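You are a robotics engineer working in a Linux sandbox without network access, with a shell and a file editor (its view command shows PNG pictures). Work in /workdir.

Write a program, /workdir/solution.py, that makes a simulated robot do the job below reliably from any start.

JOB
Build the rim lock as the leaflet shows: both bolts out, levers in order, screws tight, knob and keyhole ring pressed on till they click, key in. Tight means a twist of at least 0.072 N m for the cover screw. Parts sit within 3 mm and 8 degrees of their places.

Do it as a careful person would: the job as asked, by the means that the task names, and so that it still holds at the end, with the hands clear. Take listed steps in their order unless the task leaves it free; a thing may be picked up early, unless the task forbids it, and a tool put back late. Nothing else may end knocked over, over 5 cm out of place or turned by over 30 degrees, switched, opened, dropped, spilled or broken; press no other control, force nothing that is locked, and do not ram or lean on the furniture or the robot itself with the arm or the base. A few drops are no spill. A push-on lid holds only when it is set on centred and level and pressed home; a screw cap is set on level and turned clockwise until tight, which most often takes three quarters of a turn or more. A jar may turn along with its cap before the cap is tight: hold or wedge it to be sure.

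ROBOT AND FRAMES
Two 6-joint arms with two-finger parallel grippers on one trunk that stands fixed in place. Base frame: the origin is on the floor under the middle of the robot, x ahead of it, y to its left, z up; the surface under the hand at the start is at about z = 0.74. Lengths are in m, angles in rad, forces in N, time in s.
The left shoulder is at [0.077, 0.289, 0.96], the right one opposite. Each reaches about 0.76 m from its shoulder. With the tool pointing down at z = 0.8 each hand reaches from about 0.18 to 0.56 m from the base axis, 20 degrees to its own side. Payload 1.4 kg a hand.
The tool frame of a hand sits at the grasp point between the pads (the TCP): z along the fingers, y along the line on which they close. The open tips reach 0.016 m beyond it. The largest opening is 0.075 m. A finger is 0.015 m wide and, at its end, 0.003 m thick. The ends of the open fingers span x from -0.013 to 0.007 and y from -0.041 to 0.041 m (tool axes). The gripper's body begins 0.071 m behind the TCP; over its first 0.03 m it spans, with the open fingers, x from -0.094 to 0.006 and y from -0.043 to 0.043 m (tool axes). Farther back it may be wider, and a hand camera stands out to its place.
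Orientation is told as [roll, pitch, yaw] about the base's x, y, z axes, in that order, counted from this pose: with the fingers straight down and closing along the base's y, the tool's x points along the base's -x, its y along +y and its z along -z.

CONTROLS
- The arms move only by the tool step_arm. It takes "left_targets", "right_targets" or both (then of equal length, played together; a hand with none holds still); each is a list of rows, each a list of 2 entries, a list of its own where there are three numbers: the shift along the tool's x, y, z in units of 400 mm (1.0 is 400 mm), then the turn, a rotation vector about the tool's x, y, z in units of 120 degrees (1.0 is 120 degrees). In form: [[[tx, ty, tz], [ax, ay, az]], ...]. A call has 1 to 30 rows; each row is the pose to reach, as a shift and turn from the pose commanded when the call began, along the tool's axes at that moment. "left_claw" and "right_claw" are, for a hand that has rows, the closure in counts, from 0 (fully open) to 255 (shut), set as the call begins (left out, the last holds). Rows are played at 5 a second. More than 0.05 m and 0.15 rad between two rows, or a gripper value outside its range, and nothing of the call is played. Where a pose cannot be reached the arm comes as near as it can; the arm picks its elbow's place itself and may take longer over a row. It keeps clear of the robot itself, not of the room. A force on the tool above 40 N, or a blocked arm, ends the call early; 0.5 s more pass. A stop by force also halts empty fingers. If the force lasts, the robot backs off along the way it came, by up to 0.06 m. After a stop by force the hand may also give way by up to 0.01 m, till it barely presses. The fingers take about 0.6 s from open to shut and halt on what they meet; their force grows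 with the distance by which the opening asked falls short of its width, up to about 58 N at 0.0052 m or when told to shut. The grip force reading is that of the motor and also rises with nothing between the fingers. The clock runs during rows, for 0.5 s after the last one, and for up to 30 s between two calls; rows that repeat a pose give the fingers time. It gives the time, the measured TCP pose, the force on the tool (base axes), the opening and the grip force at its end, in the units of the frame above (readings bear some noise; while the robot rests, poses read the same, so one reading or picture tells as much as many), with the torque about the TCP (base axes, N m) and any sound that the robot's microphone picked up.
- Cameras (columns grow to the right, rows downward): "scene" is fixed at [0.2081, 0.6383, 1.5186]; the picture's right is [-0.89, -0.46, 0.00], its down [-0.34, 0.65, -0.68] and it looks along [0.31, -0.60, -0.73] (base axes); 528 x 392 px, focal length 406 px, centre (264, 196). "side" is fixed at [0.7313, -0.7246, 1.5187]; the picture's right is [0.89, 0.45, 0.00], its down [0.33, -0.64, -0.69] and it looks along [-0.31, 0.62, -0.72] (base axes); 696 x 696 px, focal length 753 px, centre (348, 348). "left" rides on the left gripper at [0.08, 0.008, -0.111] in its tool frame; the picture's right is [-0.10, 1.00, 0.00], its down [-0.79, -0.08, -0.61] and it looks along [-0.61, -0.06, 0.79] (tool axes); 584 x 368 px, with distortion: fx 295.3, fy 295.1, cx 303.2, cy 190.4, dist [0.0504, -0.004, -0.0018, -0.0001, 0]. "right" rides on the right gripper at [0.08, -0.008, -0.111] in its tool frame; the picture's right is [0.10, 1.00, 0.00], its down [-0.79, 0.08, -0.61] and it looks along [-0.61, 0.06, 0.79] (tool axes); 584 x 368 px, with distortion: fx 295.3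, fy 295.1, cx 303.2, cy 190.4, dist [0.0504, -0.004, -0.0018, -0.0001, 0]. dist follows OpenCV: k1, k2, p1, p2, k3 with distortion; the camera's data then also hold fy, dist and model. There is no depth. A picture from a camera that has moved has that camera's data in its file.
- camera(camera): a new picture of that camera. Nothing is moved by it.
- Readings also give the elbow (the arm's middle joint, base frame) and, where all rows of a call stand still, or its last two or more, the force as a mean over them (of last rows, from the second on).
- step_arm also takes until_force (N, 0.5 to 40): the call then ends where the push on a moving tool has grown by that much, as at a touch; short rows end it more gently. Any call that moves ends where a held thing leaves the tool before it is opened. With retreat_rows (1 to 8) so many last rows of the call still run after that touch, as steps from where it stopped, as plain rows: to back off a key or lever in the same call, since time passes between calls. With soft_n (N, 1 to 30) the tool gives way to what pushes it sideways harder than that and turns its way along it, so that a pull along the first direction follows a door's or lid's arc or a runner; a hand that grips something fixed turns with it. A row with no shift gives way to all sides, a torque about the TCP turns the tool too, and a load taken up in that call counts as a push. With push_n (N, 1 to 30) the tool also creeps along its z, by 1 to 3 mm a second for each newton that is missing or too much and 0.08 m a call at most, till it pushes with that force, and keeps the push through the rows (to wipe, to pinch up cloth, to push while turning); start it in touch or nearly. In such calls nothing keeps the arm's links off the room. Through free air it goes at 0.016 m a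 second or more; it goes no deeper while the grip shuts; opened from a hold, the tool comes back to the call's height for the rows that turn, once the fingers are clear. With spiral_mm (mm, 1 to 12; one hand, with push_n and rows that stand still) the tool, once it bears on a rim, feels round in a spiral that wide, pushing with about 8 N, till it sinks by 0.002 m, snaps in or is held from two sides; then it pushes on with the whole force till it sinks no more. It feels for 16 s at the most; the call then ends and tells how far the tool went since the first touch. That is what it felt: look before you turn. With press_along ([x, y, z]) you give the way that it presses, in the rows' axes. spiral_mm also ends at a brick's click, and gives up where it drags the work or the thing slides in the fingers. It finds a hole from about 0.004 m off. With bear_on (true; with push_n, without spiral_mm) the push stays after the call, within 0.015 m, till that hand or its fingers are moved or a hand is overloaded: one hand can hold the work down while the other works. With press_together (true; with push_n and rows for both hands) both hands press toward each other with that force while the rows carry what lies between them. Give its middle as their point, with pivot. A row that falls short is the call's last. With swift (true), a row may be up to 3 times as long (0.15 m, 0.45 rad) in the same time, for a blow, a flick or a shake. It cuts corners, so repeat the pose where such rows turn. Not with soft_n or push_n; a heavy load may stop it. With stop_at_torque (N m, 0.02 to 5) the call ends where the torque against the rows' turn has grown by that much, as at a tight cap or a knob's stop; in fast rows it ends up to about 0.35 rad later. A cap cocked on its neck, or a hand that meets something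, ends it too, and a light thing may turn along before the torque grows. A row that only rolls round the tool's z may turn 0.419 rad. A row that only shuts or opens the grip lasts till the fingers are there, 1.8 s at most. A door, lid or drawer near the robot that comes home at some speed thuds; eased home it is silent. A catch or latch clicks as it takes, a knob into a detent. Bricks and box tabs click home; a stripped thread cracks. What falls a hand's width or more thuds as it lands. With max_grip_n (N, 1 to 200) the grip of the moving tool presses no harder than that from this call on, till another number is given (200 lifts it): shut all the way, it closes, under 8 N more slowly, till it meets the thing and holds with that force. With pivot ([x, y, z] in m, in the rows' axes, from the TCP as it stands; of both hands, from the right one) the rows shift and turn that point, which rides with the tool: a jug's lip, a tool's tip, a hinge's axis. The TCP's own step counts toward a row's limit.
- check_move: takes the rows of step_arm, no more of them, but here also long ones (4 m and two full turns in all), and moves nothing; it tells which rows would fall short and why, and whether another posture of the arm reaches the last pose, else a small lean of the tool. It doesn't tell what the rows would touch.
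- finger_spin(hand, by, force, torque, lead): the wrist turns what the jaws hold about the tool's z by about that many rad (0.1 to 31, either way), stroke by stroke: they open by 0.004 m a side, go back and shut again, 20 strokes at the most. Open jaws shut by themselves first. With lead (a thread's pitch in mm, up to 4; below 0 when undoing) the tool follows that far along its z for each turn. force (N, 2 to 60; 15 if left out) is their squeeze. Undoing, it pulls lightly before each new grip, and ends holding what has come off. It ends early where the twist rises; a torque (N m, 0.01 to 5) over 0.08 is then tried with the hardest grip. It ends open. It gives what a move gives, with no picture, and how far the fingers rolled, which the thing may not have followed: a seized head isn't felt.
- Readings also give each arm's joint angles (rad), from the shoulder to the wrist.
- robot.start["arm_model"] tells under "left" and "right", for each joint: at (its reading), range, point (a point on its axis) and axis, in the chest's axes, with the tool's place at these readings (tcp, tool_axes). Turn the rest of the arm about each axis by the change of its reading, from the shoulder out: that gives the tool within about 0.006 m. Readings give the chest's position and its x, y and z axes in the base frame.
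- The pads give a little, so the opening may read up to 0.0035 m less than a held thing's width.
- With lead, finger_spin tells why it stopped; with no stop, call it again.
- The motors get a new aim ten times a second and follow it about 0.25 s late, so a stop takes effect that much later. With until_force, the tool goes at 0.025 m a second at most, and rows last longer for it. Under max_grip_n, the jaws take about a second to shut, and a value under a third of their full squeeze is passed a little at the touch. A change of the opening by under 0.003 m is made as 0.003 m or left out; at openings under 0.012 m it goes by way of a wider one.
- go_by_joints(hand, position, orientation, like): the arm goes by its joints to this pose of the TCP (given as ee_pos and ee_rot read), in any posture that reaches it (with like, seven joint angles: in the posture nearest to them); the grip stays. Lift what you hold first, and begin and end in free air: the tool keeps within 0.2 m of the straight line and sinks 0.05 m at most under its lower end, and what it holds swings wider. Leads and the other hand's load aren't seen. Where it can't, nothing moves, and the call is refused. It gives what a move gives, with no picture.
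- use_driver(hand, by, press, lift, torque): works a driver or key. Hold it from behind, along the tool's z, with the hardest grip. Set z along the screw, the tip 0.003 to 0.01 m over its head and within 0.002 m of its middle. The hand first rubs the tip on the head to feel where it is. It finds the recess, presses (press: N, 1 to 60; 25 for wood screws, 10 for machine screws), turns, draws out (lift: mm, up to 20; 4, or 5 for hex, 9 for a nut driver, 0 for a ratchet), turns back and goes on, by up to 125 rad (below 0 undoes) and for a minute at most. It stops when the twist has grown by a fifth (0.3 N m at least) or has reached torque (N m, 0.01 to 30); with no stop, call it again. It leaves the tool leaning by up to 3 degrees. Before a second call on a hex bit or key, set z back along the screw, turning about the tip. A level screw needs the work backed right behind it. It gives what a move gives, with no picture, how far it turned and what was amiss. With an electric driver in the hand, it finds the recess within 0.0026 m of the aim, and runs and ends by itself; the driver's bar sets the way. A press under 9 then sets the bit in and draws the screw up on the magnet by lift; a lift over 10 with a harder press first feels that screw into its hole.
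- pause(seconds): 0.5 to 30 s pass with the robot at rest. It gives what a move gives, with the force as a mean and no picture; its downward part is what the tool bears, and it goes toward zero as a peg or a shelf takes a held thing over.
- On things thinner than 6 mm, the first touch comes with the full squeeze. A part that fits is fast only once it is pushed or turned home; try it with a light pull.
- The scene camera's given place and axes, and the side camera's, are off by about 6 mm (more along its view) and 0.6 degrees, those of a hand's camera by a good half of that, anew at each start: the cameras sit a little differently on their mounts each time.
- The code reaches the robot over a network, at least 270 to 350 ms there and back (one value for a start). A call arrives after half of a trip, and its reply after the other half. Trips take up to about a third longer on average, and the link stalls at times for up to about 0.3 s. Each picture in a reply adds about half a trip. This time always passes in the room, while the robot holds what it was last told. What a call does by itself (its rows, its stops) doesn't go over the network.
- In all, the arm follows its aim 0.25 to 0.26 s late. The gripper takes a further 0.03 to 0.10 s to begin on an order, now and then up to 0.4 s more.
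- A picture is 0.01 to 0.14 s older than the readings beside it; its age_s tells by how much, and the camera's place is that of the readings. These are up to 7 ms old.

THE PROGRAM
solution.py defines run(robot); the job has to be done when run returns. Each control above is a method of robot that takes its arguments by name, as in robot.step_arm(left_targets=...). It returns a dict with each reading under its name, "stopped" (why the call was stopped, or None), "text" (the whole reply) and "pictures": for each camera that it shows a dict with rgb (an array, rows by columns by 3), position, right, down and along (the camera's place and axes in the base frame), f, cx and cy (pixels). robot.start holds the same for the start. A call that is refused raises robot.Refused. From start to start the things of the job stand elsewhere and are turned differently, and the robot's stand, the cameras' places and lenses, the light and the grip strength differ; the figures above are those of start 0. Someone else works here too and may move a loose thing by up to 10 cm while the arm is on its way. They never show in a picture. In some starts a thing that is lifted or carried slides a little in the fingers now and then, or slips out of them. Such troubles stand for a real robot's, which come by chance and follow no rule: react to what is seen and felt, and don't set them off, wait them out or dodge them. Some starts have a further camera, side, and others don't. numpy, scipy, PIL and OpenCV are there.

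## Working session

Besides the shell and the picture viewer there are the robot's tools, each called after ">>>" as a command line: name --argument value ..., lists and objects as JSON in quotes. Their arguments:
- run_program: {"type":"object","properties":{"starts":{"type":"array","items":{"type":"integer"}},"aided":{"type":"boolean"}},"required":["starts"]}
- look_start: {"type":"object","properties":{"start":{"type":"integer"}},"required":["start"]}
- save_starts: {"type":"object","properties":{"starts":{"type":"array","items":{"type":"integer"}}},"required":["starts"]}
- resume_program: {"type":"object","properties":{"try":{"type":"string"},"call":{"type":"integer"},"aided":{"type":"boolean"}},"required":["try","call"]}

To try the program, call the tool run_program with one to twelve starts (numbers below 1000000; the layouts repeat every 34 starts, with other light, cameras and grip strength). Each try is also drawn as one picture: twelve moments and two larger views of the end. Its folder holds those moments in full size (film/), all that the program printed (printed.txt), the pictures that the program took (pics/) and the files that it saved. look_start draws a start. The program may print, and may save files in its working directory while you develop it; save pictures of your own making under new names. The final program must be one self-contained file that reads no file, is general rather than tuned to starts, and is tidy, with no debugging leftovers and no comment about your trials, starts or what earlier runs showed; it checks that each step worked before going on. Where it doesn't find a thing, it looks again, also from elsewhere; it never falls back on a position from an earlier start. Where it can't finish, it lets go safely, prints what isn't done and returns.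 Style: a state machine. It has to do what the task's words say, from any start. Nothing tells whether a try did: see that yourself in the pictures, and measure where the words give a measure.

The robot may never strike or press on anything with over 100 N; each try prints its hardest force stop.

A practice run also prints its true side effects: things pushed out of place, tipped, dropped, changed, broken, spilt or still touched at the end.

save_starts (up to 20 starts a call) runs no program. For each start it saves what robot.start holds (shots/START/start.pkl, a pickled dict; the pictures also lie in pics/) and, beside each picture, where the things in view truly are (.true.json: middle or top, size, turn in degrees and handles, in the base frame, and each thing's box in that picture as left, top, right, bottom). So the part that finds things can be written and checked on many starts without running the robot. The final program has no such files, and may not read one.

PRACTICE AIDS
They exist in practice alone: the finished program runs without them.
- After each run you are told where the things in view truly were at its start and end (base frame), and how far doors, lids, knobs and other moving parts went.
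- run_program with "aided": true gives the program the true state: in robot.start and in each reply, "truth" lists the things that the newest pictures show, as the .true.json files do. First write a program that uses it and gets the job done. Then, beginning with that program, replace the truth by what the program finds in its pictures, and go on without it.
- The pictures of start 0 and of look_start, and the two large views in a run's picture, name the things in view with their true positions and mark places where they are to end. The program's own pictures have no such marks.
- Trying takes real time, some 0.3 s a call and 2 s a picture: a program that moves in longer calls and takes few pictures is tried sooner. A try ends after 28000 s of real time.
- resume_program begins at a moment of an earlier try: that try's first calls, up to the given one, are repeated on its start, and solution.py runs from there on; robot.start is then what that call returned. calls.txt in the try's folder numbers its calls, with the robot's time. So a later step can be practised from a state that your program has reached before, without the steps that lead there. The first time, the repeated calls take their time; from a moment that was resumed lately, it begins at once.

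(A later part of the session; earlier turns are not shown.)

```bash
cd /workdir && cat src/l_job.py src/k_screw.py
```

```text
# ---------------------------------------------------------------- the job

class Job:
    """The state machine. Each state is a method that returns the next one, or None at the end."""
    PATIENCE = 12

    def __init__(self, robot):
        self.robot = robot
        self.bench = Bench([Arm(robot, side) for side in ("right", "left")])
        self.part = self.plan = self.hold = None
        self.last_seen = np.array([400.0, 0.0, TABLE])
        self.setbacks = 0

    def step(self, state):
        """Runs one state. A setback leads to recovery, and too many with one part to giving up."""
        try:
            return state()
        except (Setback, ValueError, self.robot.Refused) as setback:
            print(f"{state.__name__}: {setback}")
            self.setbacks += 1
            return self.recover if self.setbacks <= self.PATIENCE else self.give_up

    @property
    def home(self):
        return self.bench.case.where @ self.part.home

    @property
    def leniency(self):
        """With each setback, a little less has to show of a part for it to count as seen."""
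        return max(0.9 ** self.setbacks, 0.6)

    # ---- getting hold of a part

    def survey(self):
        for arm in self.bench.arms:
            arm.park()
        self.bench.survey()
        return self.next_part

    def next_part(self):
        self.part = next((part for part in self.bench.parts if not part.fitted), None)
        return self.examine if self.part else self.finish

    def examine(self):
        """Takes a close look at a steel part, since a scratch or a glint may pass for one from afar."""
        part = self.part
        if part.where is not None:
            self.last_seen = part.middle
        while part.where is not None and part.cue == "tint" and not self.sighted(self.bench.look_at(part.middle)):
            part.dismissed.append(part.middle)
            self.bench.locate(part, self.bench.views)
        return self.find if part.where is None else self.choose

    def sighted(self, view):
        """Corrects the pose of the lying part by a close picture, and tells whether that shows it."""
        part = self.part
        doubt = sigmas((1.5, 1.5, 1), (2, 2, 3)) if part.tumbled else sigmas((1.5, 1.5, 0.5), (0.3, 0.3, 3))
        yaws = [0] if part.is_round(part.where) else steps(9, 3)
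        score, where = track(self.bench.match([view], part, part.where), part.at_rest(part.where), pose(part.middle),
                             doubt, (steps(7, 1), steps(7, 1), [0], [0], [0], yaws))
        if score > self.leniency * part.least_score:
            part.where = where
        return part.where is where

    def confirm(self, view):
        if not self.sighted(view):
            raise Setback(f"the {self.part.name} is not where it was")

    def choose(self):
        self.plan = Planner(self.bench, self.part).best()
        if not np.isfinite(self.plan.cost):
            raise Setback(f"no hand can get at the {self.part.name}")
        return self.pick if self.plan.drag is None else self.drag

    def drag(self):
        arm, part, grip = self.bench.use(self.plan.arm), self.part, self.plan.grip
        arm.set_opening(grip.width)
        arm.travel(shifted(part.where @ grip.tool, 20 * Z))
        self.confirm(arm.look())
        arm.move(shifted(part.where @ grip.tool, 3 * Z), 4.0)
        arm.drag(self.plan.drag)
        part.where = shifted(part.where, self.plan.drag)
        self.setbacks += 1
        return self.find if self.setbacks <= self.PATIENCE else self.give_up

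    def pick(self):
        arm, part, grip = self.bench.use(self.plan.arm), self.part, self.plan.grip
        way = way_in(part.where @ grip.tool)
        arm.set_opening(grip.width + grip.slack + 6)
        arm.travel(shifted(part.where @ grip.tool, 45 * way))
        self.confirm(arm.look())
        arm.set_opening(grip.width + grip.slack)
        arm.settle(shifted(part.where @ grip.tool, 18 * way), 2.5, 16 * Z, way)
        self.confirm(arm.look())
        arm.land(part.where @ grip.tool, way, 12, hand_at(part.where @ grip.tool, grip.width)[:, 2].min() < TABLE + 1)
        self.take_hold(arm, grip, part.where)
        self.hold.inspect(arm.look())
        arm.move(shifted(arm.tool, 45 * Z), 8.0)
        arm.weigh()
        self.see_held()
        return self.fit if self.plan.stop is None else self.hand_over if self.plan.taker else self.set_down

    def take_hold(self, arm, grip, where):
        hold = Hold(self.bench, arm, self.part, grip, where)
        if not hold.firm:
            raise Setback(f"the fingers missed the {self.part.name}")
        self.hold = hold

    def see_held(self):
        """Looks at the part in the fingers, and returns the picture."""
        view = self.hold.arm.look()
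        if not self.hold.firm or self.hold.inspect(view) < 0.8 * self.leniency * self.part.least_score:
            raise Setback(f"the {self.part.name} is not in the fingers as it should be")
        return view

    def let_go(self, way):
        hold, self.hold = self.hold, None
        hold.let_go(way)

    def set_down(self):
        hold, stop, part = self.hold, self.plan.stop, self.part
        self.bench.use(hold.arm).travel(hold.tool_for(shifted(stop, 35 * Z)))
        hold.inspect(hold.arm.look())
        hold.bring(shifted(stop, 6 * Z), 2.0)
        hold.sink(stop, hold.arm.strain(apply(hold.in_hand, part.tip))[2])
        self.let_go(40 * way_in(hold.arm.tool))
        part.lay(part.where, 5)
        return self.choose if self.sighted(hold.arm.look()) else self.find

    def hand_over(self):
        giving, taker, grip, part = self.hold, self.plan.taker, self.plan.taker_grip, self.part
        giver = giving.arm
        giver.travel(giving.tool_for(self.plan.stop))
        self.see_held()
        taker.set_opening(grip.width + grip.slack)
        where = giving.where
        taker.travel(where @ grip.tool @ pose(-45 * Z))
        fingers = [(shape, giver.tool @ place) for shape, place in hand_shapes(giver.opening)]
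        for back in (18, 0):
            match = Match([taker.look()], part.shape, fingers, part.cue)
            frame = pose(apply(where, part.shape.centre), taker.tool[:3, :3])
            _, where = track(match, where, frame, sigmas(1.2, 1), (steps(5, 1), steps(5, 1), [0], [0], [0], steps(3, 3)))
            taker.settle(where @ grip.tool @ pose(-back * Z), 1.0)
        self.take_hold(taker, grip, where)
        giving.let_go(-45 * giver.tool[:3, 2])
        giver.park()
        self.see_held()
        return self.fit

    # ---- putting it in

    def sight_home(self):
        view = self.see_held()
        return self.bench.sight_lock(view, (self.part.shape, self.hold.where)) @ self.part.home

    def fit(self):
        hold, part, arm = self.hold, self.part, self.hold.arm
        if not Planner(self.bench, part).face_home(hold):
            raise Setback(f"the {part.name} sits badly in the fingers")
        arm.travel(hold.tool_for(shifted(self.home, Z * (part.entry + 18))))
        for _ in range(3):
            hold.bring(shifted(self.sight_home(), Z * (part.entry + 5)), 2.5)
            home = self.sight_home()
            arm.hop(shifted(arm.aim, Z * (part.entry + 3) - hold.offset(home)))
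            if hold.feel_in(shifted(home, Z * part.drop)):
                self.let_go(Z * (part.entry + 22))
                part.where = shifted(self.home, Z * (4 if part.finish == "screw" else 0))
                return self.fasten
            arm.move(hold.tool_for(shifted(home, Z * (part.entry + 12))), 8.0)
        raise Setback(f"the {part.name} would not go in")

    def fasten(self):
        if self.part.fast or not self.part.finish:
            return self.check
        return self.screw_down if self.part.finish == "screw" else self.press_home

    def press_home(self):
        part = self.part
        plan = Planner(self.bench, part).for_pressing()
        if not np.isfinite(plan.cost):
            raise Setback(f"no hand can press the {part.name} on")
        arm, grip = self.bench.use(plan.arm), plan.grip
        arm.set_opening(grip.width + grip.slack)
        arm.travel(shifted(self.home @ grip.tool, 25 * Z))
        home = shifted(self.bench.sight_lock(arm.look()) @ part.home, Z)
        arm.land(home @ grip.tool, Z, 12)
        self.take_hold(arm, grip, home)
        arm.press()
        if not arm.clicked:
            raise Setback(f"the {part.name} did not click")
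        self.let_go(Z * (part.entry + 22))
        return self.check

    def screw_down(self):
        spinner = Spinner(self.bench, self.part)
        height = spinner.measure()
        for _ in range(7):
            spinner.run_down(max(height, 1.0))
            height = spinner.measure()
            if height < 2 and spinner.tighten():
                self.part.fast = True
                return self.check
        raise Setback(f"the {self.part.name} would not tighten")

    def check(self):
        hunt = Hunt(self.bench, self.part, self.leniency)
        if not hunt.at_home():
            raise Setback(f"the {self.part.name} is not seen in its place")
        self.part.where = self.home
        self.bench.lock_views = [view.keep(self.bench.things) for view in hunt.views]
        return self.accept

    def accept(self):
        self.part.where, self.part.fitted = self.home, True
        self.plan, self.setbacks = None, 0
        return self.next_part

    # ---- setbacks

    def recover(self):
        """Gets the empty hands clear. A part that is still held is set down, and any other is looked for."""
        if self.plan:
            self.part.failed_grips += [grip.tool for grip in (self.plan.grip, self.plan.taker_grip) if grip]
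            self.plan = None
        if self.hold:
            self.hold.arm.take(self.robot.pause(seconds=1))
            if not self.hold.firm:
                self.part.where, self.hold = self.hold.where, None
        for arm in self.bench.arms:
            if not arm.parked and not (self.hold and self.hold.arm is arm):
                arm.withdraw()
        if self.part:
            return self.put_back if self.hold else self.find
        return self.next_part if self.bench.lock_views else self.survey

    def put_back(self):
        self.plan = Plan(stop=Planner(self.bench, self.part).way_down(self.hold))
        return self.set_down

    def find(self):
        part = self.part
        if part.where is not None:
            self.last_seen = part.middle
        if not Hunt(self.bench, part, self.leniency).find(self.last_seen):
            raise Setback(f"the {part.name} was not found")
        if not part.is_in(self.home):
            return self.choose
        return self.fasten if part.finish and not part.fast else self.accept

    def give_up(self):
        """Sets down what is held, gets the hands clear and says what is left to do."""
        if self.hold and self.step(self.put_back) == self.set_down:
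            self.step(self.set_down)
        self.hold = None
        self.step(self.recover)
        self.step(self.finish)
        print("Not done:", ", ".join(part.name for part in self.bench.parts if not part.fitted) or "parking the hands")

    def finish(self):
        for arm in self.bench.arms:
            arm.park()


def run(robot):
    job = Job(robot)
    state = job.survey
    while state:
        state = job.step(state)


# ---------------------------------------------------------------- turning a screw with the fingers

class Spinner:
    """One hand, upright over a screw that stands in its hole."""
    YAWS = np.arange(360, -360, -7.5)
    PITCH, TIGHT = 0.7, 0.1
    OPEN, SHUT = 19.0, 6.5

    def __init__(self, bench, screw):
        self.bench, self.screw = bench, screw
        self.home = bench.case.where @ screw.home
        self.arm = bench.use(max(bench.arms, key=lambda arm: len(self.sweep(arm))))
        self.yaws = self.sweep(self.arm)
        if len(self.yaws) < 8:
            raise Setback(f"no hand can turn the {screw.name}")

    def tools(self, yaws):
        """Poses with the fingertips round the head, just above the cover."""
        return np.array([pose(apply(self.home, Z * 31), turn(Z, yaw) @ HAND_DOWN) for yaw in yaws])

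    def sweep(self, arm):
        """The longest clockwise run of yaws that an arm can go through."""
        tools = self.tools(self.YAWS)
        runs, count = ndimage.label(np.minimum(arm.leeway(tools), arm.leeway(moved(tools, 18 * Z))) > 3)
        return max((self.YAWS[runs == k + 1] for k in range(count)), key=len, default=[])

    def measure(self):
        """Looks at the screw, and tells how far it stands above its seat."""
        self.arm.set_opening(self.OPEN)
        self.arm.travel(shifted(self.tools(self.yaws)[0], 14 * Z))
        view = self.arm.look()
        self.home = self.bench.sight_lock(view) @ self.screw.home
        guess = shifted(self.home, Z * (self.screw.where - self.home)[2, 3])
        score, self.screw.where = track(Match([view], SCREW, self.bench.others(self.screw)), guess, self.home,
                                        sigmas((0.4, 0.4, 2), (3, 3, 0.1)), ([0], [0], steps(8, 1), [0], [0], [0]))
        if score < 0.22:
            raise Setback(f"the {self.screw.name} is not in its hole")
        return (self.screw.where - self.home)[2, 3]

    def run_down(self, depth):
        """Turns the screw in, stroke by stroke, by about that depth or till it grows stiff."""
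        arm, tools = self.arm, self.tools(self.yaws)
        aims = [arm.aim_for(tool, arm.reading_for(before)) for before, tool in zip(tools, tools[1:])]
        arm.land(tools[0], Z, 10)
        start = arm.aim
        for _ in range(int(depth / self.PITCH * len(self.YAWS) / 2 / len(aims)) + 1):
            start = shifted(start, 0.7 * twist_between(arm.tool, tools[0], 16 * Z)[:3])
            arm.set_opening(self.SHUT)
            gripped = arm.opening > self.SHUT + 0.3
            stiff = gripped and not arm.try_play(aims, stop_at_torque=self.TIGHT + 0.04)
            arm.set_opening(self.OPEN)
            if stiff or not gripped:
                break
            arm.play([shifted(aim, 4 * Z) for aim in (*aims[::-3], start, start)], swift=True)
            arm.play([shifted(start, 2 * Z), start])
        arm.move(shifted(arm.tool, 14 * Z))

    def tighten(self):
        """Turns on with the wrist's own feel for the twist, and tells whether that rose to the full torque at once."""
        arm = self.arm
        arm.land(self.tools(self.yaws)[0], Z, 10)
        arm.take(arm.robot.finger_spin(hand=arm.side, by=2.0, force=20, torque=self.TIGHT, lead=self.PITCH))
        rolled = re.search(r"fingers rolled: (-?[\d.]+)", arm.reply["text"])
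        tight = "rose to the torque" in arm.reply["text"] and bool(rolled) and abs(float(rolled[1])) < 0.8
        arm.lose_aim()
        arm.move(shifted(arm.tool, 16 * Z))
        return tight
```

```bash
cd /workdir && cat src/k_hunt.py dev/wrap.py dev/x8.py
```

```text
# ---------------------------------------------------------------- looking for a part that has gone astray

def novelty(view, before):
    """From 0 to 1, how much each pixel differs from an earlier picture from the same place, shadows aside."""
    now = view.tints(0.9)
    then = sample(before.tints(0.9), before.project(view.ground(TABLE + 20)))
    then += np.median((now - then)[::4, ::4], axis=(0, 1))
    low, high = (spread(then, np.ones((3, 3), np.uint8)) for spread in (cv2.erode, cv2.dilate))
    change = np.maximum(np.maximum(now - high, (low - now) * np.float32([0.25, 1, 1])), 0)
    return ramp(np.linalg.norm(change / (0.2, 0.06, 0.06), axis=2), 0.4, 1.1)


def jostled(poses, centre, spread, rng):
    """The poses, each shifted and turned at random about a point of the thing."""
    twists = rng.normal(size=(len(poses), 6)) * spread * (rng.random((len(poses), 6)) < 0.6)
    result = poses.copy()
    result[:, :3, :3] = rot(twists[:, 3:]) @ poses[:, :3, :3]
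    result[:, :3, 3] += twists[:, :3] + (poses - result)[:, :3, :3] @ centre
    return result


class Hunt:
    """Looks for a part that may lie anywhere and anyhow, by its colour and by what has changed on the bench."""
    POINTS = 300

    def __init__(self, bench, part, leniency=1.0):
        self.bench, self.part, self.leniency = bench, part, leniency
        self.views, self.revisited, self.tried = [], {}, []

    # ---- pictures

    def add(self, view, before=None):
        """Works out, from -1 to 1, how much each pixel of a picture speaks for the part."""
        bench, part = self.bench, self.part
        view.materials = materials(view)
        table, free, own = (view.materials[name] / np.float32(255) for name in ("table", "free", part.colour))
        alike = [thing for thing in bench.things if thing.colour == part.colour or thing is bench.case
                 or part.colour == "warm" and thing.shape is LEVER or part.colour in ("steel", "white")]
        known = silhouette(view, bench.others(part), 2) | (bench.clutter.gap(view.ground(TABLE + 3)) < 3)
        distinct = ~silhouette(view, bench.others(part, *set(bench.things) - set(alike)), 2)
        pro, con = np.where(known, own * distinct, 1 - table), table
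        if before:
            stale = [(thing.shape, then) for thing, then in before.scene.items()
                     if then is not None and (thing is part or not np.array_equal(then, thing.where))]
            stale += [(thing.shape, thing.where) for thing, then in before.scene.items()
                      if thing.where is not None and thing is not part and not np.array_equal(then, thing.where)]
            fresh, changed = ~silhouette(view, stale, 3), novelty(view, before)
            pro = np.where(fresh, changed * (1 - table), pro)
            con = np.maximum(con, fresh * (1 - 0.7 * own))
        view.signs = (free * (pro - (1 - pro) * con)).astype(np.float32)
        view.materials["sought"] = (127.5 + 127.5 * view.signs).astype(np.uint8)
        self.views.append(view)
        return view

    def revisit(self, before):
        if before not in self.revisited:
            view = self.bench.look_from(before.arm, before.arm.true_pose(before.reading))
            self.revisited[before] = self.add(self.bench.register(view) if before in self.bench.lock_views else view, before)
        return self.revisited[before]

    # ---- poses

    def agreement(self, views, where):
        """From -1 to 1, how much the pixels that a pose covers speak for the part."""
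        points, others = apply(where, self.part.shape.some(self.POINTS)), self.bench.others(self.part)
        signs = np.concatenate([sample(view.signs, view.project(points))[view.sees(points + Z, others)] for view in views])
        return signs.sum() / (len(signs) + 10)

    def room(self, points):
        return np.minimum(gaps(points, self.bench.others(self.part)), points[..., 2] - TABLE)

    def likelihood(self, views, poses):
        """How well each pose covers the signs of the part, and rests on something without sinking into it."""
        shape = self.part.shape
        points = apply_each(poses, shape.some(self.POINTS))
        cell, covered = 1.3 * np.sqrt(shape.area / self.POINTS), 0.0
        for view in views:
            uv = view.project(points)
            size = cell * view.focal[0] / np.linalg.norm(points[0, 0] - view.eye)
            cells = (uv // size).astype(int) % 32 @ (32, 1) + 1024 * np.arange(len(poses))[:, None]
            covered += (sample(view.signs, uv) / np.bincount(cells.ravel())[cells]).sum(1)
        room = self.room(points[:, :100] + Z)
        return covered * cell ** 2 / (shape.area / 4 * len(views)) - 2 * (room < 0).mean(1) - 0.03 * room.min(1).clip(2)

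    def rough_poses(self, views, spot):
        """A few unlike poses near a spot that suit the signs, by random search."""
        part, shape, rng = self.part, self.part.shape, np.random.default_rng(0)
        square = np.tile(Rotation.create_group("O").as_matrix(), (100, 1, 1))
        turns = np.concatenate([Rotation.random(1200, random_state=0).as_matrix(),
                                spun(2, rng.uniform(0, 2 * np.pi, len(square)))[:, :3, :3] @ square])
        poses = np.array([lying(shape, r, TABLE) for r in turns])
        poses[:, :2, 3] += spot[:2] + rng.normal(size=(len(poses), 2)) * (4 + shape.radius / 5)
        poses[:, 2, 3] += rng.uniform(-0.3, 1, len(poses)).clip(0) * min(self.bench.roof(spot[None])[0] - TABLE, 45)
        scores = np.concatenate([self.likelihood(views, some) for some in np.array_split(poses, 4)])
        for count, scale in zip(np.geomspace(120, 24, 22).astype(int), np.geomspace(1, 0.1, 22)):
            best = np.argsort(-scores)[:count]
            tries = jostled(np.repeat(poses[best], 9, 0), shape.centre, scale * sigmas(6 + shape.radius / 6, 25), rng)
            tries[::9] = poses[best]
            results = self.likelihood(views, tries).reshape(count, 9)
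            poses, scores = tries[results.argmax(1) + 9 * np.arange(count)], results.max(1)
        unlike = []
        for where in poses[np.argsort(-scores)]:
            if all(np.dot(part.apart(where, other), (3, 1)) > 14 for other in unlike):
                unlike.append(where)
        middle = pose(shape.centre)
        flips = [unlike[0] @ middle @ pose(r=turn(axis, 180)) @ inv(middle) for axis in (X, Y, Z)]
        return unlike[:6] + flips

    def settled(self, views, where):
        """Slides a pose along the line of sight till it rests on something, since pictures tell distances poorly."""
        points, slides = apply(where, self.part.shape.skin), steps(10, 0.5)
        sight = unit(sum(unit(view.eye - points.mean(0)) for view in views))
        room = self.room(points + slides[:, None, None] * sight).min(1)
        return shifted(where, sight * slides[np.argmin(np.abs(room - 0.3).clip(0.6) + np.abs(slides) / 4)])

    def polished(self, views, where):
        """Score and mean pose of the fits to each picture by itself, since each camera may be a little off."""
        centre = self.part.shape.centre
        matches = [self.bench.match([view], self.part, where) for view in views]
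        fits = [match.refine(where, pose(apply(where, centre)), sigmas((1.5, 1.5, 0.5), 1.5)) for match in matches]
        twist = np.mean([twist_between(where, fit, centre) for fit in fits], axis=0)
        return np.mean([match.score(fit) for match, fit in zip(matches, fits)]), nudged(where, twist, apply(where, centre))

    def fit(self, views, guess):
        match, frame = self.bench.match(views, self.part, guess), pose(apply(guess, self.part.shape.centre), guess[:3, :3])
        swing = steps(1, 1) * min(8.0, 200 / self.part.shape.radius)
        found = match.search(guess, frame, *[steps(3, 1.5)] * 3, swing, swing, swing)
        found = match.refine(match.refine(found, frame, sigmas(2, 4)), frame, sigmas(2, 4), (1, 0.7, 0.7))
        resting, floating = self.polished(views, self.settled(views, found)), self.polished(views, found)
        return resting if resting[0] > 0.85 * floating[0] else floating

    def convincing(self, score, agreement):
        return score > self.leniency * self.part.least_score and agreement > self.leniency * 0.3 - 0.2

    def examine(self, spot):
        """Takes a close look at a spot, and tells whether the part is there."""
        bench, part = self.bench, self.part
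        self.tried.append(spot)
        close = [self.add(bench.register(view) if bench.over_lock(spot, 70) else view) for view in bench.look_twice(spot)]
        if not close:
            return False
        if bench.over_lock(spot, 40):
            close += map(self.revisit, bench.lock_views)
        views = list(dict.fromkeys(close + best_views(list(self.revisited.values()), part.shape, pose(spot), [], 2)))
        home, guesses = bench.case.where @ part.home, self.rough_poses(views, spot)
        guesses += [home] if bench.over_lock(spot, 0) else [part.nearest_rest(guess) for guess in guesses[:1] + guesses[-3:]]
        fits = [self.fit(close, guess) for guess in guesses]
        merits = ([score + 0.06 * (part.rests_at(where, 3) or part.apart(where, home)[0] < 3) for score, where in fits]
                  + 0.2 * self.likelihood(views, np.array([where for _, where in fits])))
        score, where = fits[merits.argmax()]
        if not self.convincing(score, self.agreement(views, where)):
            return False
        part.lay(where, 2.5)
        return True

    # ---- searches

    def suspects(self, last):
        """The spots at which the pictures show signs of the part, the likeliest first."""
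        shape, chart = self.part.shape, Chart(self.revisited.values(), TABLE + 12, [], "sought")
        size = (3 + shape.radius / 2.5) / Chart.CELL
        shares = cv2.GaussianBlur(chart.looks[0].clip(0), (0, 0), size) * 2 * np.pi * (size * Chart.CELL) ** 2 / (shape.area / 6)
        peaks = (shares == ndimage.maximum_filter(shares, int(3 * size))) & (shares > 0.15)
        ranks = np.abs(np.log(shares[peaks])) + np.linalg.norm((chart.cells[peaks] - last)[:, :2], axis=1) / 150
        return [spot for spot in chart.cells[peaks][np.argsort(ranks)]
                if all(np.linalg.norm(spot - other) > 15 for other in self.tried)]

    def search(self, befores, last):
        for before in befores:
            self.revisit(before)
        return any(self.examine(spot) for spot in self.suspects(last)[:3])

    def find(self, last):
        """Looks near where the part was last, then all over the bench, and then once more from other places."""
        bench, self.part.where = self.bench, None
        near = best_views(bench.bench_views, COVER, flat(*last[:2], TABLE), [], 2)
        first = bench.lock_views + near[:1] if bench.over_lock(last, 90) else near
        if self.search(first, last) or self.search(bench.lock_views + bench.bench_views, last):
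            return True
        self.part.dismissed.clear()
        return bench.locate(self.part, bench.look_round())

    def at_home(self):
        """Looks at the lock from two sides, and tells whether the part is in its place."""
        bench, part = self.bench, self.part
        views, home = [self.revisit(before) for before in bench.lock_views], bench.case.where @ part.home
        score, part.where = track(bench.match(views, part, home), home, pose(apply(home, part.shape.centre)),
                                  sigmas((1, 1, 1), (1.5, 1.5, 2)), (steps(6, 1), steps(6, 1), steps(3, 3), [0], [0], steps(9, 3)))
        return self.convincing(score, self.agreement(views, part.where)) and part.is_in(home)


# ================================================================ development wrapper
import zlib, pickle, time, io, os, traceback
VERBOSE = False
class Tap:
    def __init__(s, robot, calls=0): s.r, s.start, s.calls, s.t, s.last = robot, robot.start, calls, 0.0, None
    def __getattr__(s, name):
        def call(**kw):
            out = getattr(s.r, name)(**kw); s.calls += 1; s.t = out.get('time', s.t); s.last = out
            odd = [l for l in out.get('text', '').split('\n') if l and not l.startswith(('left_', 'right_', 'chest', 'time', 'stops so far', 'left joints allow', 'right joints allow'))]
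            if odd and name != 'camera': say('   <%s %s> %s' % (name, {k: v for k, v in kw.items() if 'targets' not in k and k != 'press_along'}, ' | '.join(odd)[:500]), {k: out[k] for k in out if 'sound' in k})
            return out
        return call
_LOG = open('log.txt', 'w'); _EV = open('events.pkl', 'wb'); _TAP = [None]; _JOB = [None]; _N = [0]
def say(*a):
    t = _TAP[0]; print('%4d %6.1f' % (t.calls, t.t), *a, file=_LOG, flush=True)
def f1(v): return '[' + ' '.join('%.1f' % x for x in v) + ']'
def tw(t): return f1(t[:3]) + f1(np.degrees(t[3:]))
def _name(shape): return next((k for k, v in globals().items() if v is shape), None)
def _rec(v): return dict(vid=v.vid, origin=getattr(v, 'origin', None), picture=dict(v.picture, rgb=None), camera=v.camera, side=v.arm.side, opening=v.opening, mount=v.arm.mount, reading=v.reading)
def _vid(v):
    pickle.dump(('view', _rec(v)), _EV); return v.vid
_look = Arm.look
def look(self):
    v = _look(self); v.vid, v.opening = _TAP[0].calls, self.opening; return v
Arm.look = look
_scene = lambda d: {t.name: w for t, w in d.items()}
_add, _examine, _convincing, _suspects = Hunt.add, Hunt.examine, Hunt.convincing, Hunt.suspects
def add(self, view, before=None):
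    pickle.dump(('add', self.part.name, _vid(view), before and _vid(before), before and _scene(before.scene), {t.name: t.where for t in self.bench.things}, _TAP[0].calls), _EV); _EV.flush()
    return _add(self, view, before)
def examine(self, spot):
    say('   EXAMINE', f1(spot)); self.fits = []; r = _examine(self, spot)
    pickle.dump(('examine', self.part.name, [v.vid for v in self.views], spot, self.part.where, self.fits, _TAP[0].calls), _EV); _EV.flush()
    say('   fits', ' '.join('%.2f' % s for s, _ in self.fits), 'views', [v.vid for v in self.views], '->', r, r and (f1(self.part.middle), 'tumbled' * self.part.tumbled, 'up', np.round(self.part.where[2, :3], 2))); return r
_hfit = Hunt.fit
def hfit(self, views, guess):
    r = _hfit(self, views, guess); self.fits.append(r); return r
def convincing(self, score, agreement):
    say('   CONVINCING', self.part.name, 'score %.2f agreement %.2f' % (score, agreement)); return _convincing(self, score, agreement)
def suspects(self, last):
    r = _suspects(self, last); say('   suspects', *[f1(s[:2]) for s in r[:6]], 'last', f1(last)); return r
Hunt.add, Hunt.examine, Hunt.convincing, Hunt.suspects, Hunt.fit = add, examine, convincing, suspects, hfit
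_step = Job.step
def step(self, state):
    def traced():
        try: return state()
        except Exception as e:
            say('SETBACK', state.__name__, self.part and self.part.name, repr(e) if isinstance(e, Setback) else traceback.format_exc()); raise
    traced.__name__ = state.__name__
    return _step(self, traced)
Job.step = step
_press = Arm.press
def press(self):
    t = self.tool; _press(self); say('    pressed', self.clicked, tw(twist_between(t, self.tool, 10 * Z)))
Arm.press = press
_tp = Arm.try_play
def try_play(self, aims, **k):
    r = _tp(self, aims, **k); F = np.array(self.reply[self.side + '_wrist_force'])
    if np.linalg.norm(F) > 12: say('      force', f1(F))
    return r
Arm.try_play = try_play
def _fit(kind, views, shape, others, guess, found, score):
    ids = [_vid(v) for v in views]
    pickle.dump(('fit', kind, ids, _name(shape), [(_name(s), w) for s, w in others], guess, found, score, _TAP[0].calls), _EV); _EV.flush()
    say('   %s v%s %s score %.2f moved %s' % (kind, ids, _name(shape), score, tw(twist_between(guess, found, shape.centre))))
_track = track
def track(match, guess, *a):
    s, f = _track(match, guess, *a); _fit('track', match.views, match.shape, match.others, guess, f, s); return s, f
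_lower = Arm.lower
def lower(self, depth, *a):
    t = self.tool; _lower(self, depth, *a)
    if VERBOSE: say('      lower %.1f' % depth, 'went', f1((self.tool - t)[:3, 3]), 'strain', f1(self.strain(16 * Z)), 'tip above table %.1f' % (hand_at(self.tool, self.opening)[:, 2].min() - TABLE))
Arm.lower = lower
_hop = Arm.hop
def hop(self, landing, *a, **k):
    shift, t = (landing - self.aim)[:3, 3], self.tool; _hop(self, landing, *a, **k); h = _JOB[0].hold; g = getattr(h, 'goal', None)
    if VERBOSE or g is not None: say('      hop', f1(shift), 'went', f1((self.tool - t)[:3, 3]), 'at ' + f1(h.offset(g)) if g is not None else '')
Arm.hop = hop
_land = Arm.land
def land(self, target, *a):
    c = _TAP[0].calls; _land(self, target, *a); say('    landed in', _TAP[0].calls - c, tw(twist_between(target, self.tool, 16 * Z)))
Arm.land = land
_sink, _feel = Hold.sink, Hold.feel_in
def sink(self, goal, *a):
    c, o = _TAP[0].calls, self.offset(goal); r = _sink(self, goal, *a); say('     sink from', f1(o), 'to', f1(self.offset(goal)), 'in', _TAP[0].calls - c, r); return r
def feel_in(self, goal, *a):
    self.goal = goal; c = _TAP[0].calls; r = _feel(self, goal, *a); say('    FEEL', self.part.name, r, 'calls', _TAP[0].calls - c, tw(twist_between(goal, self.where, self.part.tip))); self.goal = None; return r
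Hold.sink, Hold.feel_in = sink, feel_in
_settle = Arm.settle
def settle(self, target, within=1.0, point=(0, 0, 0), *a):
    c = _TAP[0].calls; _settle(self, target, within, point, *a); say('    settled in', _TAP[0].calls - c, tw(twist_between(target, self.tool, point)))
Arm.settle = settle
_travel = Arm.travel
def travel(self, target):
    t = _TAP[0].t; _travel(self, target); say('    travel %s %.1f s' % (self.side, _TAP[0].t - t), tw(twist_between(target, self.tool, (0, 0, 0))), 'droop', f1(self.droop * 1000) if self.droop.any() else '')
Arm.travel = travel
_so = Arm.set_opening
def set_opening(self, width, *a):
    t = self.tool; _so(self, width, *a); say('    opening %s %.1f -> %.1f' % (self.side, width, self.opening), 'tool went', f1((self.tool - t)[:3, 3]))
Arm.set_opening = set_opening
KEEP = ('where', 'tumbled', 'fitted', 'dismissed', 'failed_grips', 'fast')
def snapshot(job, state):
    b = job.bench; things = [b.case, b.rack, b.stand, *b.parts]
    d = dict(start=dict(_TAP[0].start), state=state.__name__, part=job.part and job.part.name, calls=_TAP[0].calls,
             arms=[{k: v for k, v in vars(a).items() if k not in ('robot', 'linkage', 'reply', 'ground')} for a in b.arms],
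             things={t.name: {k: getattr(t, k) for k in KEEP if hasattr(t, k)} for t in things},
             bench={k: v for k, v in vars(b).items() if k in ('rounds',)}, clutter=b.clutter and vars(b.clutter))
    if d['clutter'] and not os.path.exists('clutter.pkl'): pickle.dump({k: v if k == 'low' else np.clip(v, 0, 40).astype(np.int8) for k, v in d['clutter'].items()}, open('clutter.pkl', 'wb'))
    d['clutter'] = bool(d['clutter']); d['job'] = dict(last_seen=job.last_seen, setbacks=job.setbacks)
    d['refs'] = {k: [dict(_rec(v), scene=_scene(v.scene)) for v in getattr(b, k)] for k in ('bench_views', 'lock_views')}
    d['start']['pictures'] = {k: dict(p, rgb=None) for k, p in d['start']['pictures'].items()}
    grip = lambda g: g and vars(g); side = lambda a: a and b.arms.index(a)
    if job.plan: p = job.plan; d['plan'] = (p.cost, side(p.arm), grip(p.grip), p.stop, side(p.taker), grip(p.taker_grip), p.drag)
    if job.hold: h = job.hold; d['hold'] = (side(h.arm), grip(h.grip), {k: v for k, v in vars(h).items() if k not in ('bench', 'arm', 'part', 'grip')})
    os.makedirs('snap', exist_ok=True); pickle.dump(d, open('snap/%d.pkl' % d['calls'], 'wb'))
def restore(d, tap):
    tap.start, tap.calls = d['start'], d['calls']; job = Job(tap); b = job.bench
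    for a, v in zip(b.arms, d['arms']): vars(a).update(v)
    for t in [b.case, b.rack, b.stand, *b.parts]: vars(t).update(d['things'][t.name])
    vars(b).update(d['bench'])
    if d['clutter']: b.clutter = Clutter.__new__(Clutter); vars(b.clutter).update(d['clutter'])
    for a in b.arms:
        if b.clutter: a.ground = b
    vars(job).update(d.get('job', {}))
    for k, recs in d.get('refs', {}).items():
        for r in recs:
            v = View(dict(r['picture'], rgb=cv2.imdecode(r['jpg'], 1)), r['camera']); v.arm = next(a for a in b.arms if a.side == r['side'])
            v.vid, v.origin, v.opening, v.reading, v.shapes = r['vid'], r['origin'], r['opening'], r['reading'], hand_shapes(r['opening'])
            v.hand = [(s, inv(v.arm.mount) @ w) for s, w in v.shapes]; v.scene = {t: r['scene'][t.name] for t in b.things}; getattr(b, k).append(v)
    b.views = list(b.bench_views)
    job.part = d['part'] and b.named[d['part']]
    grip = lambda g: g and Grip(**{'slack': 8.0, **g}); arm = lambda k: None if k is None else b.arms[k]
    if 'plan' in d: p = d['plan']; job.plan = Plan(p[0], arm(p[1]), grip(p[2]), p[3], arm(p[4]), grip(p[5]), *p[6:])
    if 'hold' in d:
        h = job.hold = Hold.__new__(Hold); h.bench, h.arm, h.part, h.grip = b, arm(d['hold'][0]), job.part, grip(d['hold'][1]); vars(h).update(d['hold'][2])
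    return job, getattr(job, d['state'])
def run(robot):
    tap = _TAP[0] = Tap(robot); Tap.Refused = robot.Refused; t0 = time.time()
    if RESUME: job, state = restore(pickle.loads(zlib.decompress(__import__('base64').b85decode(RESUME))), tap)
    else: job = Job(tap); state = job.survey
    _JOB[0] = job
    if START_STATE: state = getattr(job, START_STATE)
    while state:
        snapshot(job, state); name = state.__name__
        if STOP(job, name): break
        say('==', name, job.part and job.part.name, '(real %.0f s, cpu %.0f s)' % (time.time() - t0, time.process_time()))
        try:
            state = job.step(state) if hasattr(job, 'step') else state()
        except Exception as e:
            say(traceback.format_exc()); print('EXC', name, job.part and job.part.name, repr(e)); break
        if name == 'choose' and job.plan and job.plan.arm:
            p = job.plan; tilt = lambda T: '%.0f°' % np.degrees(np.arccos(-T[2, 2]))
            say('   plan', p.arm.side, 'cost %.1f' % p.cost, 'width', p.grip.width, 'at', f1(job.part.middle), 'tilt', tilt(job.part.where @ p.grip.tool), 'drag ' + f1(p.drag) if p.drag is not None else 'handover' if p.taker else 'relay to ' + f1(p.stop[:3, 3]) if p.stop is not None else 'direct')
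    print('calls', tap.calls, 'sim %.0f' % tap.t, 'real %.0f' % (time.time() - t0), 'fitted', sum(p.fitted for p in job.bench.parts))

def run(robot):
    tap = _TAP[0] = Tap(robot); Tap.Refused = robot.Refused
    job = _JOB[0] = Job(tap); rng = np.random.default_rng(0); data = []
    for arm in job.bench.arms: arm.park()
    A = np.array([8, 12, -11, 16, 12, 14]) / 1000
    fast = np.array([1, -.85, .7, -.55, .4, -.25, .1, 0]) * 1.3
    arm = job.bench.arms[1]; s = arm.sign
    p, tilt, roll = (500, s * 20, 850), 30, 0
    out = heading(np.array(p) - arm.linkage.base)
    T = pose(p, turn(Z, out) @ turn(Y, -tilt) @ HAND_DOWN @ turn(Z, roll))
    arm.travel(T); q0 = arm.linkage.joints(arm.aim)
    def note(name): data.append((name, arm.aim, arm.linkage.joints(arm.aim), np.array(arm.reply['left_ee_pos']) * 1000, np.array(arm.reply['left_ee_rot']), np.array(arm.reply['left_joint angles']), arm.linkage.joints(arm.reading), arm.reply['left_wrist_force'], arm.reply['left_ft_torque']))
    for n in range(10):
        arm.try_play(list(arm.linkage.tool(q0 + np.r_[rng.normal(size=(1, 6)), fast[:, None] * np.ones(6)] * A))); note('same')
    for n in [*range(24), *range(24, 0, -1)]:
        arm.try_play([arm.linkage.tool(q0 + np.array([n / 1000, 0, 0, 0, 0, 0]))]); note('j1')
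    for n in range(24):
        arm.try_play([shifted(arm.linkage.tool(q0), -n * Z)]); note('down')
    for n in range(6):
        arm.try_play([arm.aim]); note('still')
    arm.park()
    pickle.dump(data, open('fric.pkl', 'wb'))
```

```bash
cd /workdir && cat src/e_find.py src/i_bench.py
```

```text
# ---------------------------------------------------------------- finding things by their colours

def ramp(values, low, high):
    return np.clip((values - low) / (high - low), 0, 1)


def sharpness(sights):
    """How large the table looks along some lines of sight; 1 from 250 mm straight above."""
    return np.abs(sights[..., 2]) * 250 / (sights ** 2).sum(-1)


def silhouette(view, things, grow):
    """Marks the pixels that some things may cover."""
    mask = np.zeros(view.rgb.shape[:2], np.uint8)
    for shape, where in things:
        for corners in shape.corners:
            points = apply(where, corners)
            points = points[(points - view.eye) @ view.camera[:3, 2] > 10]
            if len(points) > 2:
                cv2.fillConvexPoly(mask, cv2.convexHull(np.rint(view.project(points)).astype(np.int32)), 1)
    return cv2.dilate(mask, np.ones((2 * grow + 1,) * 2, np.uint8)) > 0


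def clarity(view, cameras, spots):
    """From 0 to 1, how well each spot on the table would show if a picture were taken from each of some poses."""
    free = np.pad(~silhouette(view, view.hand_shapes(), 14)[14:-14, 14:-14], 14).astype(np.float32)
    return np.array([sample(free, view.project(apply(view.camera @ inv(camera), spots)))
                     * ramp(sharpness(spots - camera[:3, 3]), 0.28, 0.55).astype(np.float32) for camera in cameras])


def materials(view):
    """How much each pixel looks like each material, from 0 to 255, judged against the table near it."""
    tints = view.tints(0.8)
    light, green, blue = np.moveaxis(tints, -1, 0)
    free = ~silhouette(view, view.hand_shapes(), 4)
    teal = free & (green > 0.1) & (green < 0.45) & (blue < 0.7 * green + 0.02) & (blue > -0.15)
    usual = np.median(tints[teal], axis=0) if teal.sum() > 500 else np.array([4.9, 0.2, 0.0])
    plain = free & (np.abs(green - usual[1]) < 0.09) & (np.abs(blue - usual[2]) < 0.06)
    bright = (light > usual[0] + 0.3) & (green > -0.03) & (blue > -0.15)
    broad = cv2.morphologyEx((bright | ~free).astype(np.uint8), cv2.MORPH_OPEN, np.ones((61, 61), np.uint8)) > 0
    sunlit = free & bright & (broad | (green > 0.06))
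    weights = ((plain & (light > usual[0] - 0.25)) | sunlit).astype(np.float32)[..., None]
    sums = cv2.GaussianBlur(np.dstack([tints * weights, weights]), (0, 0), 14)
    light, green, blue = np.moveaxis(tints - (sums[..., :3] + 0.01 * usual) / (sums[..., 3:] + 0.01), -1, 0)
    warm = ramp(-green - blue, 0.22, 0.42) * ramp(-blue, 0.02, 0.1)
    dark = ramp(-light, -0.3, -0.1) * ramp(blue - green, 0.1, 0.2) * (1 - warm)
    foreign = np.maximum(ramp(-green, 0.04, 0.11), ramp(np.abs(blue), 0.1, 0.2))
    shares = {"free": free, "table": 1 - foreign, "warm": warm, "dark": dark, "steel": foreign * (1 - warm),
              "white": ramp(light, 0.05, 0.25) * foreign * ramp(blue, -0.22, -0.12),
              "yellow": ramp(-blue, 0.3, 0.5) * ramp(-green, 0.1, 0.2), "red": ramp(blue - green, 0.5, 0.8),
              "green": ramp(green - blue, 0.25, 0.5), "blue": ramp(blue, 0.2, 0.35)}
    return {name: (share * 255).astype(np.uint8) for name, share in shares.items()}


class Chart:
    """What some pictures show of a level plane, seen from above.

    For each material named, `looks` tells from -1 to 1 how much each cell looks like it; slightly below 0 where it was not seen.
    """
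    CELL = 2.0
    LOW, HIGH = np.array([150.0, -600.0]), np.array([830.0, 600.0])

    def __init__(self, views, height, known, *names):
        eyes = np.array([view.eye[:2] for view in views])
        self.low = np.maximum(self.LOW, eyes.min(0) - 420)
        axes = [np.arange(a, b, self.CELL) for a, b in zip(self.low, np.minimum(self.HIGH, eyes.max(0) + 420))]
        self.cells = np.dstack([*np.meshgrid(*axes, indexing="ij"), np.full([len(a) for a in axes], height)])
        votes, weights = -0.0006, 0.003
        for view in views:
            view.materials = view.materials or materials(view)
            uv = view.project(self.cells).astype(np.float32)
            clear = ((view.materials["free"] > 0) & ~silhouette(view, known, 2)).astype(np.float32)
            weight = cv2.remap(clear, uv, None, cv2.INTER_LINEAR) * sharpness(self.cells - view.eye).astype(np.float32) ** 4
            shares = np.array([cv2.remap(view.materials[name], uv, None, cv2.INTER_LINEAR) for name in names])
            votes, weights = votes + weight * (shares / np.float32(127.5) - 1), weights + weight
        self.looks = votes / weights


def stencils(shape, rest, yaws):
    """For each yaw, weights over the shape's footprint and over a band round it."""
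    stride = 2 if shape.radius > 50 else 1
    voxels = stride * np.argwhere(shape.voxels[::stride, ::stride, ::stride])
    points = apply(rest, shape.origin + (voxels + 0.5) * shape.VOXEL)[:, :2]
    half = int(np.linalg.norm(points, axis=1).max() / Chart.CELL) + 10
    fine = np.zeros((4 * (2 * half + 1),) * 2, np.uint8)
    fine[tuple((4 * (points / Chart.CELL + half + 0.5)).astype(int).T)] = 1
    fine = cv2.morphologyEx(fine, cv2.MORPH_CLOSE, np.ones((3, 3), np.uint8))
    away = ndimage.distance_transform_edt(1 - fine) * Chart.CELL / 4
    masks = np.dstack([fine, (away > 2 + shape.radius / 60) & (away < 7 + shape.radius / 20)]).astype(np.float32)
    masks = cv2.resize(masks, None, fx=0.25, fy=0.25, interpolation=cv2.INTER_AREA)
    for yaw in yaws:
        turned = cv2.warpAffine(masks, cv2.getRotationMatrix2D((half, half), yaw, 1), masks.shape[:2])
        yield np.moveaxis(turned / turned.sum((0, 1)), -1, 0)


def likely_places(part, rest, views, known, count):
    """The places at which the colours best suit the part, as (suitability, frame on the table)."""
    mark = part.mark or part.shape
    chart = Chart(views, TABLE + apply(rest, mark.centre)[2], known, part.colour, part.ground or part.colour)
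    inside, around = chart.looks[0], chart.looks[1] * (1 if part.ground else -1)
    yaws = [0.0] if part.is_round(rest) else np.arange(0, 360, np.clip(600 / mark.radius, 4, 20))
    best, headings = np.full_like(inside, -1), np.zeros_like(inside)
    for yaw, (inner, outer) in zip(yaws, stencils(mark, rest, yaws)):
        fit = (cv2.filter2D(inside, -1, inner, borderType=cv2.BORDER_CONSTANT)
               + cv2.filter2D(around, -1, outer, borderType=cv2.BORDER_CONSTANT)) / 2
        headings[fit > best], best = yaw, np.maximum(best, fit)
    peaks = np.argwhere((best == ndimage.maximum_filter(best, int(mark.radius / 5) + 5)) & (best > 0.3))
    peaks = sorted(map(tuple, peaks), key=lambda cell: -best[cell])[:count]
    return [(best[i, j], flat(*chart.cells[i, j, :2], TABLE, float(headings[i, j]))) for i, j in peaks]


def best_views(views, shape, where, known, count):
    """The pictures that show most of a shape, and show it largest."""
    points = apply(where, shape.some(40))
    worth = [view.sees(points, known).mean() ** 2 * view.eye[2] / np.linalg.norm(view.eye - points.mean(0)) ** 2
             for view in views]
    return [views[k] for k in np.argsort(worth)[::-1][:count] if worth[k] > 0.3 * max(worth)]


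def fit_lying(part, guess, views, known, shift, yaw):
    """Fits a part that lies within about that many mm and degrees of the guess."""
    match = Match(views, part.shape, known, part.cue)
    frame = pose(apply(guess, part.shape.centre))
    stride = max(1.0, shift / 6)
    yaws = [0] if part.is_round(guess) else steps(yaw, min(5.0, 150 * stride / part.shape.radius))
    guess = match.search(guess, frame, steps(shift, stride), steps(shift, stride), [0], [0], [0], yaws)
    if part.rock:
        for scale in (1, 0.5):
            rock = steps(part.rock * scale, 4 * scale)
            guess = match.search(guess, frame, *[steps(6 * scale, 3 * scale)] * 2, rock, rock, rock, steps(2, 2) * scale)
    found = match.refine(guess, frame, part.looseness + sigmas((0, 0, 0.8), 0))
    return match.score(found), found


def search(part, rest, views, known, count=4):
    """Sightings of a part as (likelihood, pose), the best first."""
    sightings = []
    for suitability, place in likely_places(part, rest, views, known, count):
        chosen = best_views(views, part.shape, place @ rest, known, 3)
        for flip in (0,) if part.is_round(rest) else (0, 180):
            middle = pose(apply(rest, (part.mark or part.shape).centre) * (1, 1, 0))
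            guess = place @ middle @ flat(0, 0, 0, flip) @ inv(middle) @ rest
            score, found = fit_lying(part, guess, chosen, known, 4 + part.shape.radius / 30, 6 + 400 / part.shape.radius)
            sightings.append((score * suitability, found))
    return sorted(sightings, key=lambda s: -s[0])


# ---------------------------------------------------------------- what is known of the bench

class Bench:
    """The things on the bench, where they are, and the pictures that tell so."""
    HEADROOM, CLOSE = 22, (200, 230, 270, 340, 420)
    SPOTS = np.array(list(itertools.product(range(210, 820, 20), range(-530, 540, 20), [TABLE])))

    def __init__(self, arms):
        self.arms = arms
        self.case, self.rack, self.stand = fixtures()
        self.parts = [*works(), *trim()]
        self.named = {part.name: part for part in self.parts}
        self.things = [self.case, self.rack, self.stand, *self.parts]
        self.views, self.bench_views, self.lock_views = [], [], []
        self.rounds = 0
        self.clutter = None

    def others(self, *things):
        return [(other.shape, other.where) for other in self.things if other.where is not None and other not in things]

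    def over_lock(self, point, margin):
        return all(np.abs(apply(inv(self.case.where), point)[:2]) < np.add((75, 56), margin))

    def match(self, views, part, where):
        """A match for a part near a pose, by the cue that shows its edges best there."""
        cue = "shade" if self.over_lock(apply(where, part.shape.centre), 5) else part.cue
        return Match(views, part.shape, self.others(part), cue)

    def roof(self, points):
        """The height of whatever stands on the bench beneath or beside each point."""
        heights = self.clutter.roof(points)
        for shape, where in self.others():
            corners = apply(where, np.vstack(shape.corners))
            near = ((points > corners.min(0) - 20) & (points < corners.max(0) + 20))[..., :2].all(-1)
            heights[near] = np.maximum(heights[near], corners[:, 2].max())
        return heights

    def leaflet_gap(self, points):
        return self.clutter.leaflet_gap(points)

    def use(self, arm):
        """Gets the other arm out of the way of this one."""
        for other in self.arms:
            if other is not arm:
                other.park()
        return arm

    def look_at(self, spot, distances=CLOSE):
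        """A picture of a spot from the hand that can see it from most nearly above."""
        def awkwardness(arm):
            tools, flaws = arm.vantages(spot, distances)
            return (flaws + 0.05 * arm.effort(tools)).min(initial=np.inf)
        return self.use(min(self.arms, key=awkwardness)).look_at(spot, distances)

    def look_twice(self, spot, distances=CLOSE):
        """Two pictures of a spot from well apart, or none if it is out of reach."""
        (_, tools), arm = min(((arm.stereo(spot, distances), arm) for arm in self.arms), key=lambda pair: pair[0][0])
        return [self.look_from(arm, tool) for tool in tools]

    def look_from(self, arm, tool):
        self.use(arm).open_wide()
        arm.travel(tool)
        return arm.look()

    # ---- surveying

    def look_round(self):
        """Takes pictures till every spot of the bench has been in plain sight, each time from other places."""
        rng, views, wanted = np.random.default_rng(self.rounds), [], np.ones(len(self.SPOTS), np.float32)
        self.rounds += 1
        for arm in self.arms:
            self.use(arm).open_wide()
            own = arm.sign * self.SPOTS[:, 1] > 0
            tools = np.concatenate([rng.permutation(arm.vantages(spot, [340])[0])[:12] for spot in rng.choice(self.SPOTS[own], 200)])
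            clarities, chosen = clarity(arm.look(), tools @ arm.mount, self.SPOTS), []
            while (gains := np.minimum(clarities, wanted) @ (own * wanted ** 2)).max() > 1.5:
                chosen.append(gains.argmax())
                wanted = np.maximum(wanted - clarities[chosen[-1]], 0)
            while chosen:
                views.append(self.look_from(arm, tools[chosen.pop(arm.effort(tools[chosen]).argmin())]))
        return views

    def calibrate(self, sightings):
        adjust(self.arms, sightings)
        for view in self.views:
            view.arm.place(view)

    def settle_case(self, sightings):
        """Calibrates on the largest group of sightings of the case that agree."""
        poses = [sighting.view.camera @ sighting.seen for sighting in sightings]
        agree = np.array([[np.linalg.norm((a - b)[:3, 3]) < 50 and angle_between(a, b) < 15 for b in poses] for a in poses])
        best = np.argmax(agree @ [sighting.score for sighting in sightings])
        self.case.where = poses[best]
        self.calibrate(list(itertools.compress(sightings, agree[best])))

    def survey(self):
        """Finds the case, measures the arms against it, and then finds everything else."""
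        self.bench_views = self.look_round()
        self.views += self.bench_views
        for arm in self.arms:
            own = [view for view in self.views if view.arm is arm]
            arm.find_eye([view.picture for view in own])
            for view in own:
                arm.place(view)
        self.views += [self.look_at(place[:3, 3], [380]) for _, place in likely_places(self.case, pose(), self.views, [], 1)]
        sightings = list(filter(None, (first_sighting(self.case, view) for view in self.views)))
        if not sightings:
            raise Setback("the lock case was not found")
        self.settle_case(sightings)
        for arm in self.arms[::-1]:
            for tool in varied_vantages(arm, self.case.middle, 6):
                self.views.append(self.look_from(arm, tool))
                sightings += filter(None, [first_sighting(self.case, self.views[-1])])
        self.settle_case(sightings)
        plain = [part for part in self.parts if part.colour != "steel"]
        things = [self.rack, self.stand, *sorted(plain, key=lambda part: -part.shape.radius)]
        for _ in range(2):
            for thing in things:
                self.locate(thing, self.views)
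            self.calibrate([sighting for view in self.views for thing in (self.case, *things)
                            if thing.where is not None and (sighting := next_sighting(thing, view, self.others(thing)))])
        for part in sorted(set(self.parts) - set(plain), key=lambda part: (-part.shape.radius, part.name)):
            self.locate(part, self.views)
        self.clutter = Clutter(self.views, self.others())
        for arm in self.arms:
            arm.ground = self
        self.lock_views = [self.register(view) for view in self.look_twice(self.case.middle, (230, 260))]
        for view in self.views + self.lock_views:
            view.keep(self.things)

    def locate(self, thing, views):
        """Looks for a thing in some pictures, and tells whether it was found."""
        if thing.shape is SPINDLE and self.stand.where is not None:
            thing.where = shifted(self.stand.where, Z * 4)
            return True
        for rest in thing.rests:
            bottom = TABLE + apply(rest, np.vstack(thing.shape.corners))[:, 2].min()
            known = self.others(thing) if bottom < TABLE + 10 else self.others(thing, self.rack)
            for likelihood, where in search(thing, rest, views, known, 5 if thing.cue == "tint" else 2):
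                middle = apply(where, thing.shape.centre)
                if likelihood > 0.08 and all(np.linalg.norm(middle - d) > 12 for d in thing.dismissed):
                    thing.where, thing.tumbled = where, False
                    return True
        thing.where = None
        return False

    def sight_lock(self, view, *in_front):
        """The case's pose as a close picture has it."""
        cover = self.named["cover"]
        anchor, place = (cover, cover.home) if cover.fitted else (self.case, pose())
        match = Match([view], anchor.shape, [*self.others(anchor), *in_front])
        _, found = track(match, anchor.where, pose(anchor.middle), sigmas((1.5, 1.5, 0.6), (0.3, 0.3, 0.7)),
                         (steps(6, 1), steps(6, 1), [0], [0], [0], steps(2, 1)))
        return found @ inv(place)

    def register(self, view):
        """Corrects a picture's camera so that it shows the case where that is known to be."""
        view.camera = self.case.where @ inv(self.sight_lock(view)) @ view.camera
        return view


class Clutter:
    """Where the table bears something that is none of the known things."""
    HEIGHT, LAYER = 28, 12

    def __init__(self, views, known):
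        chart = Chart(views, TABLE + 3, known, "table")
        x, y = np.moveaxis(chart.cells[..., :2], -1, 0)
        taken = ndimage.binary_opening(chart.looks[0] < -0.5, np.ones((4, 4)))
        leaflet = ndimage.binary_opening(taken & (x > LEAFLET_FOOT) & (np.abs(y) < 500), np.ones((12, 50)))
        foot = ndimage.minimum_filter1d(np.where(leaflet, x, np.inf).min(0), 25)
        heights = np.where(leaflet, np.minimum((x - foot) / LEAFLET_SLOPE, LEAFLET_TOP), -1)
        heights[-1] = LEAFLET_TOP
        self.low = chart.low
        self.distances = np.array([ndimage.distance_transform_edt(~solid).astype(np.float16) * Chart.CELL for solid in (
            taken, *[heights >= level for level in range(0, LEAFLET_TOP + 1, self.LAYER)])])

    def _at(self, layers, points):
        cells = np.clip(np.rint((points[..., :2] - self.low) / Chart.CELL), 0, np.array(self.distances.shape[1:]) - 1)
        return self.distances[(layers, *np.moveaxis(cells.astype(int), -1, 0))]

    def gap(self, points):
        return np.maximum(self._at(0, points), points[..., 2] - TABLE - self.HEIGHT)

    def roof(self, points):
        tall = np.where(points[..., 0] > LEAFLET_FOOT + 80, 100, self.HEIGHT + 10)
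        return TABLE + np.where(self._at(0, points) < 20, tall, 10)

    def leaflet_gap(self, points):
        """How far points stay from the leaflet that leans at the back of the bench."""
        up = points[..., 2] - TABLE
        return np.maximum(self._at(1 + up.clip(0, LEAFLET_TOP).astype(int) // self.LAYER, points), up - LEAFLET_TOP)
```

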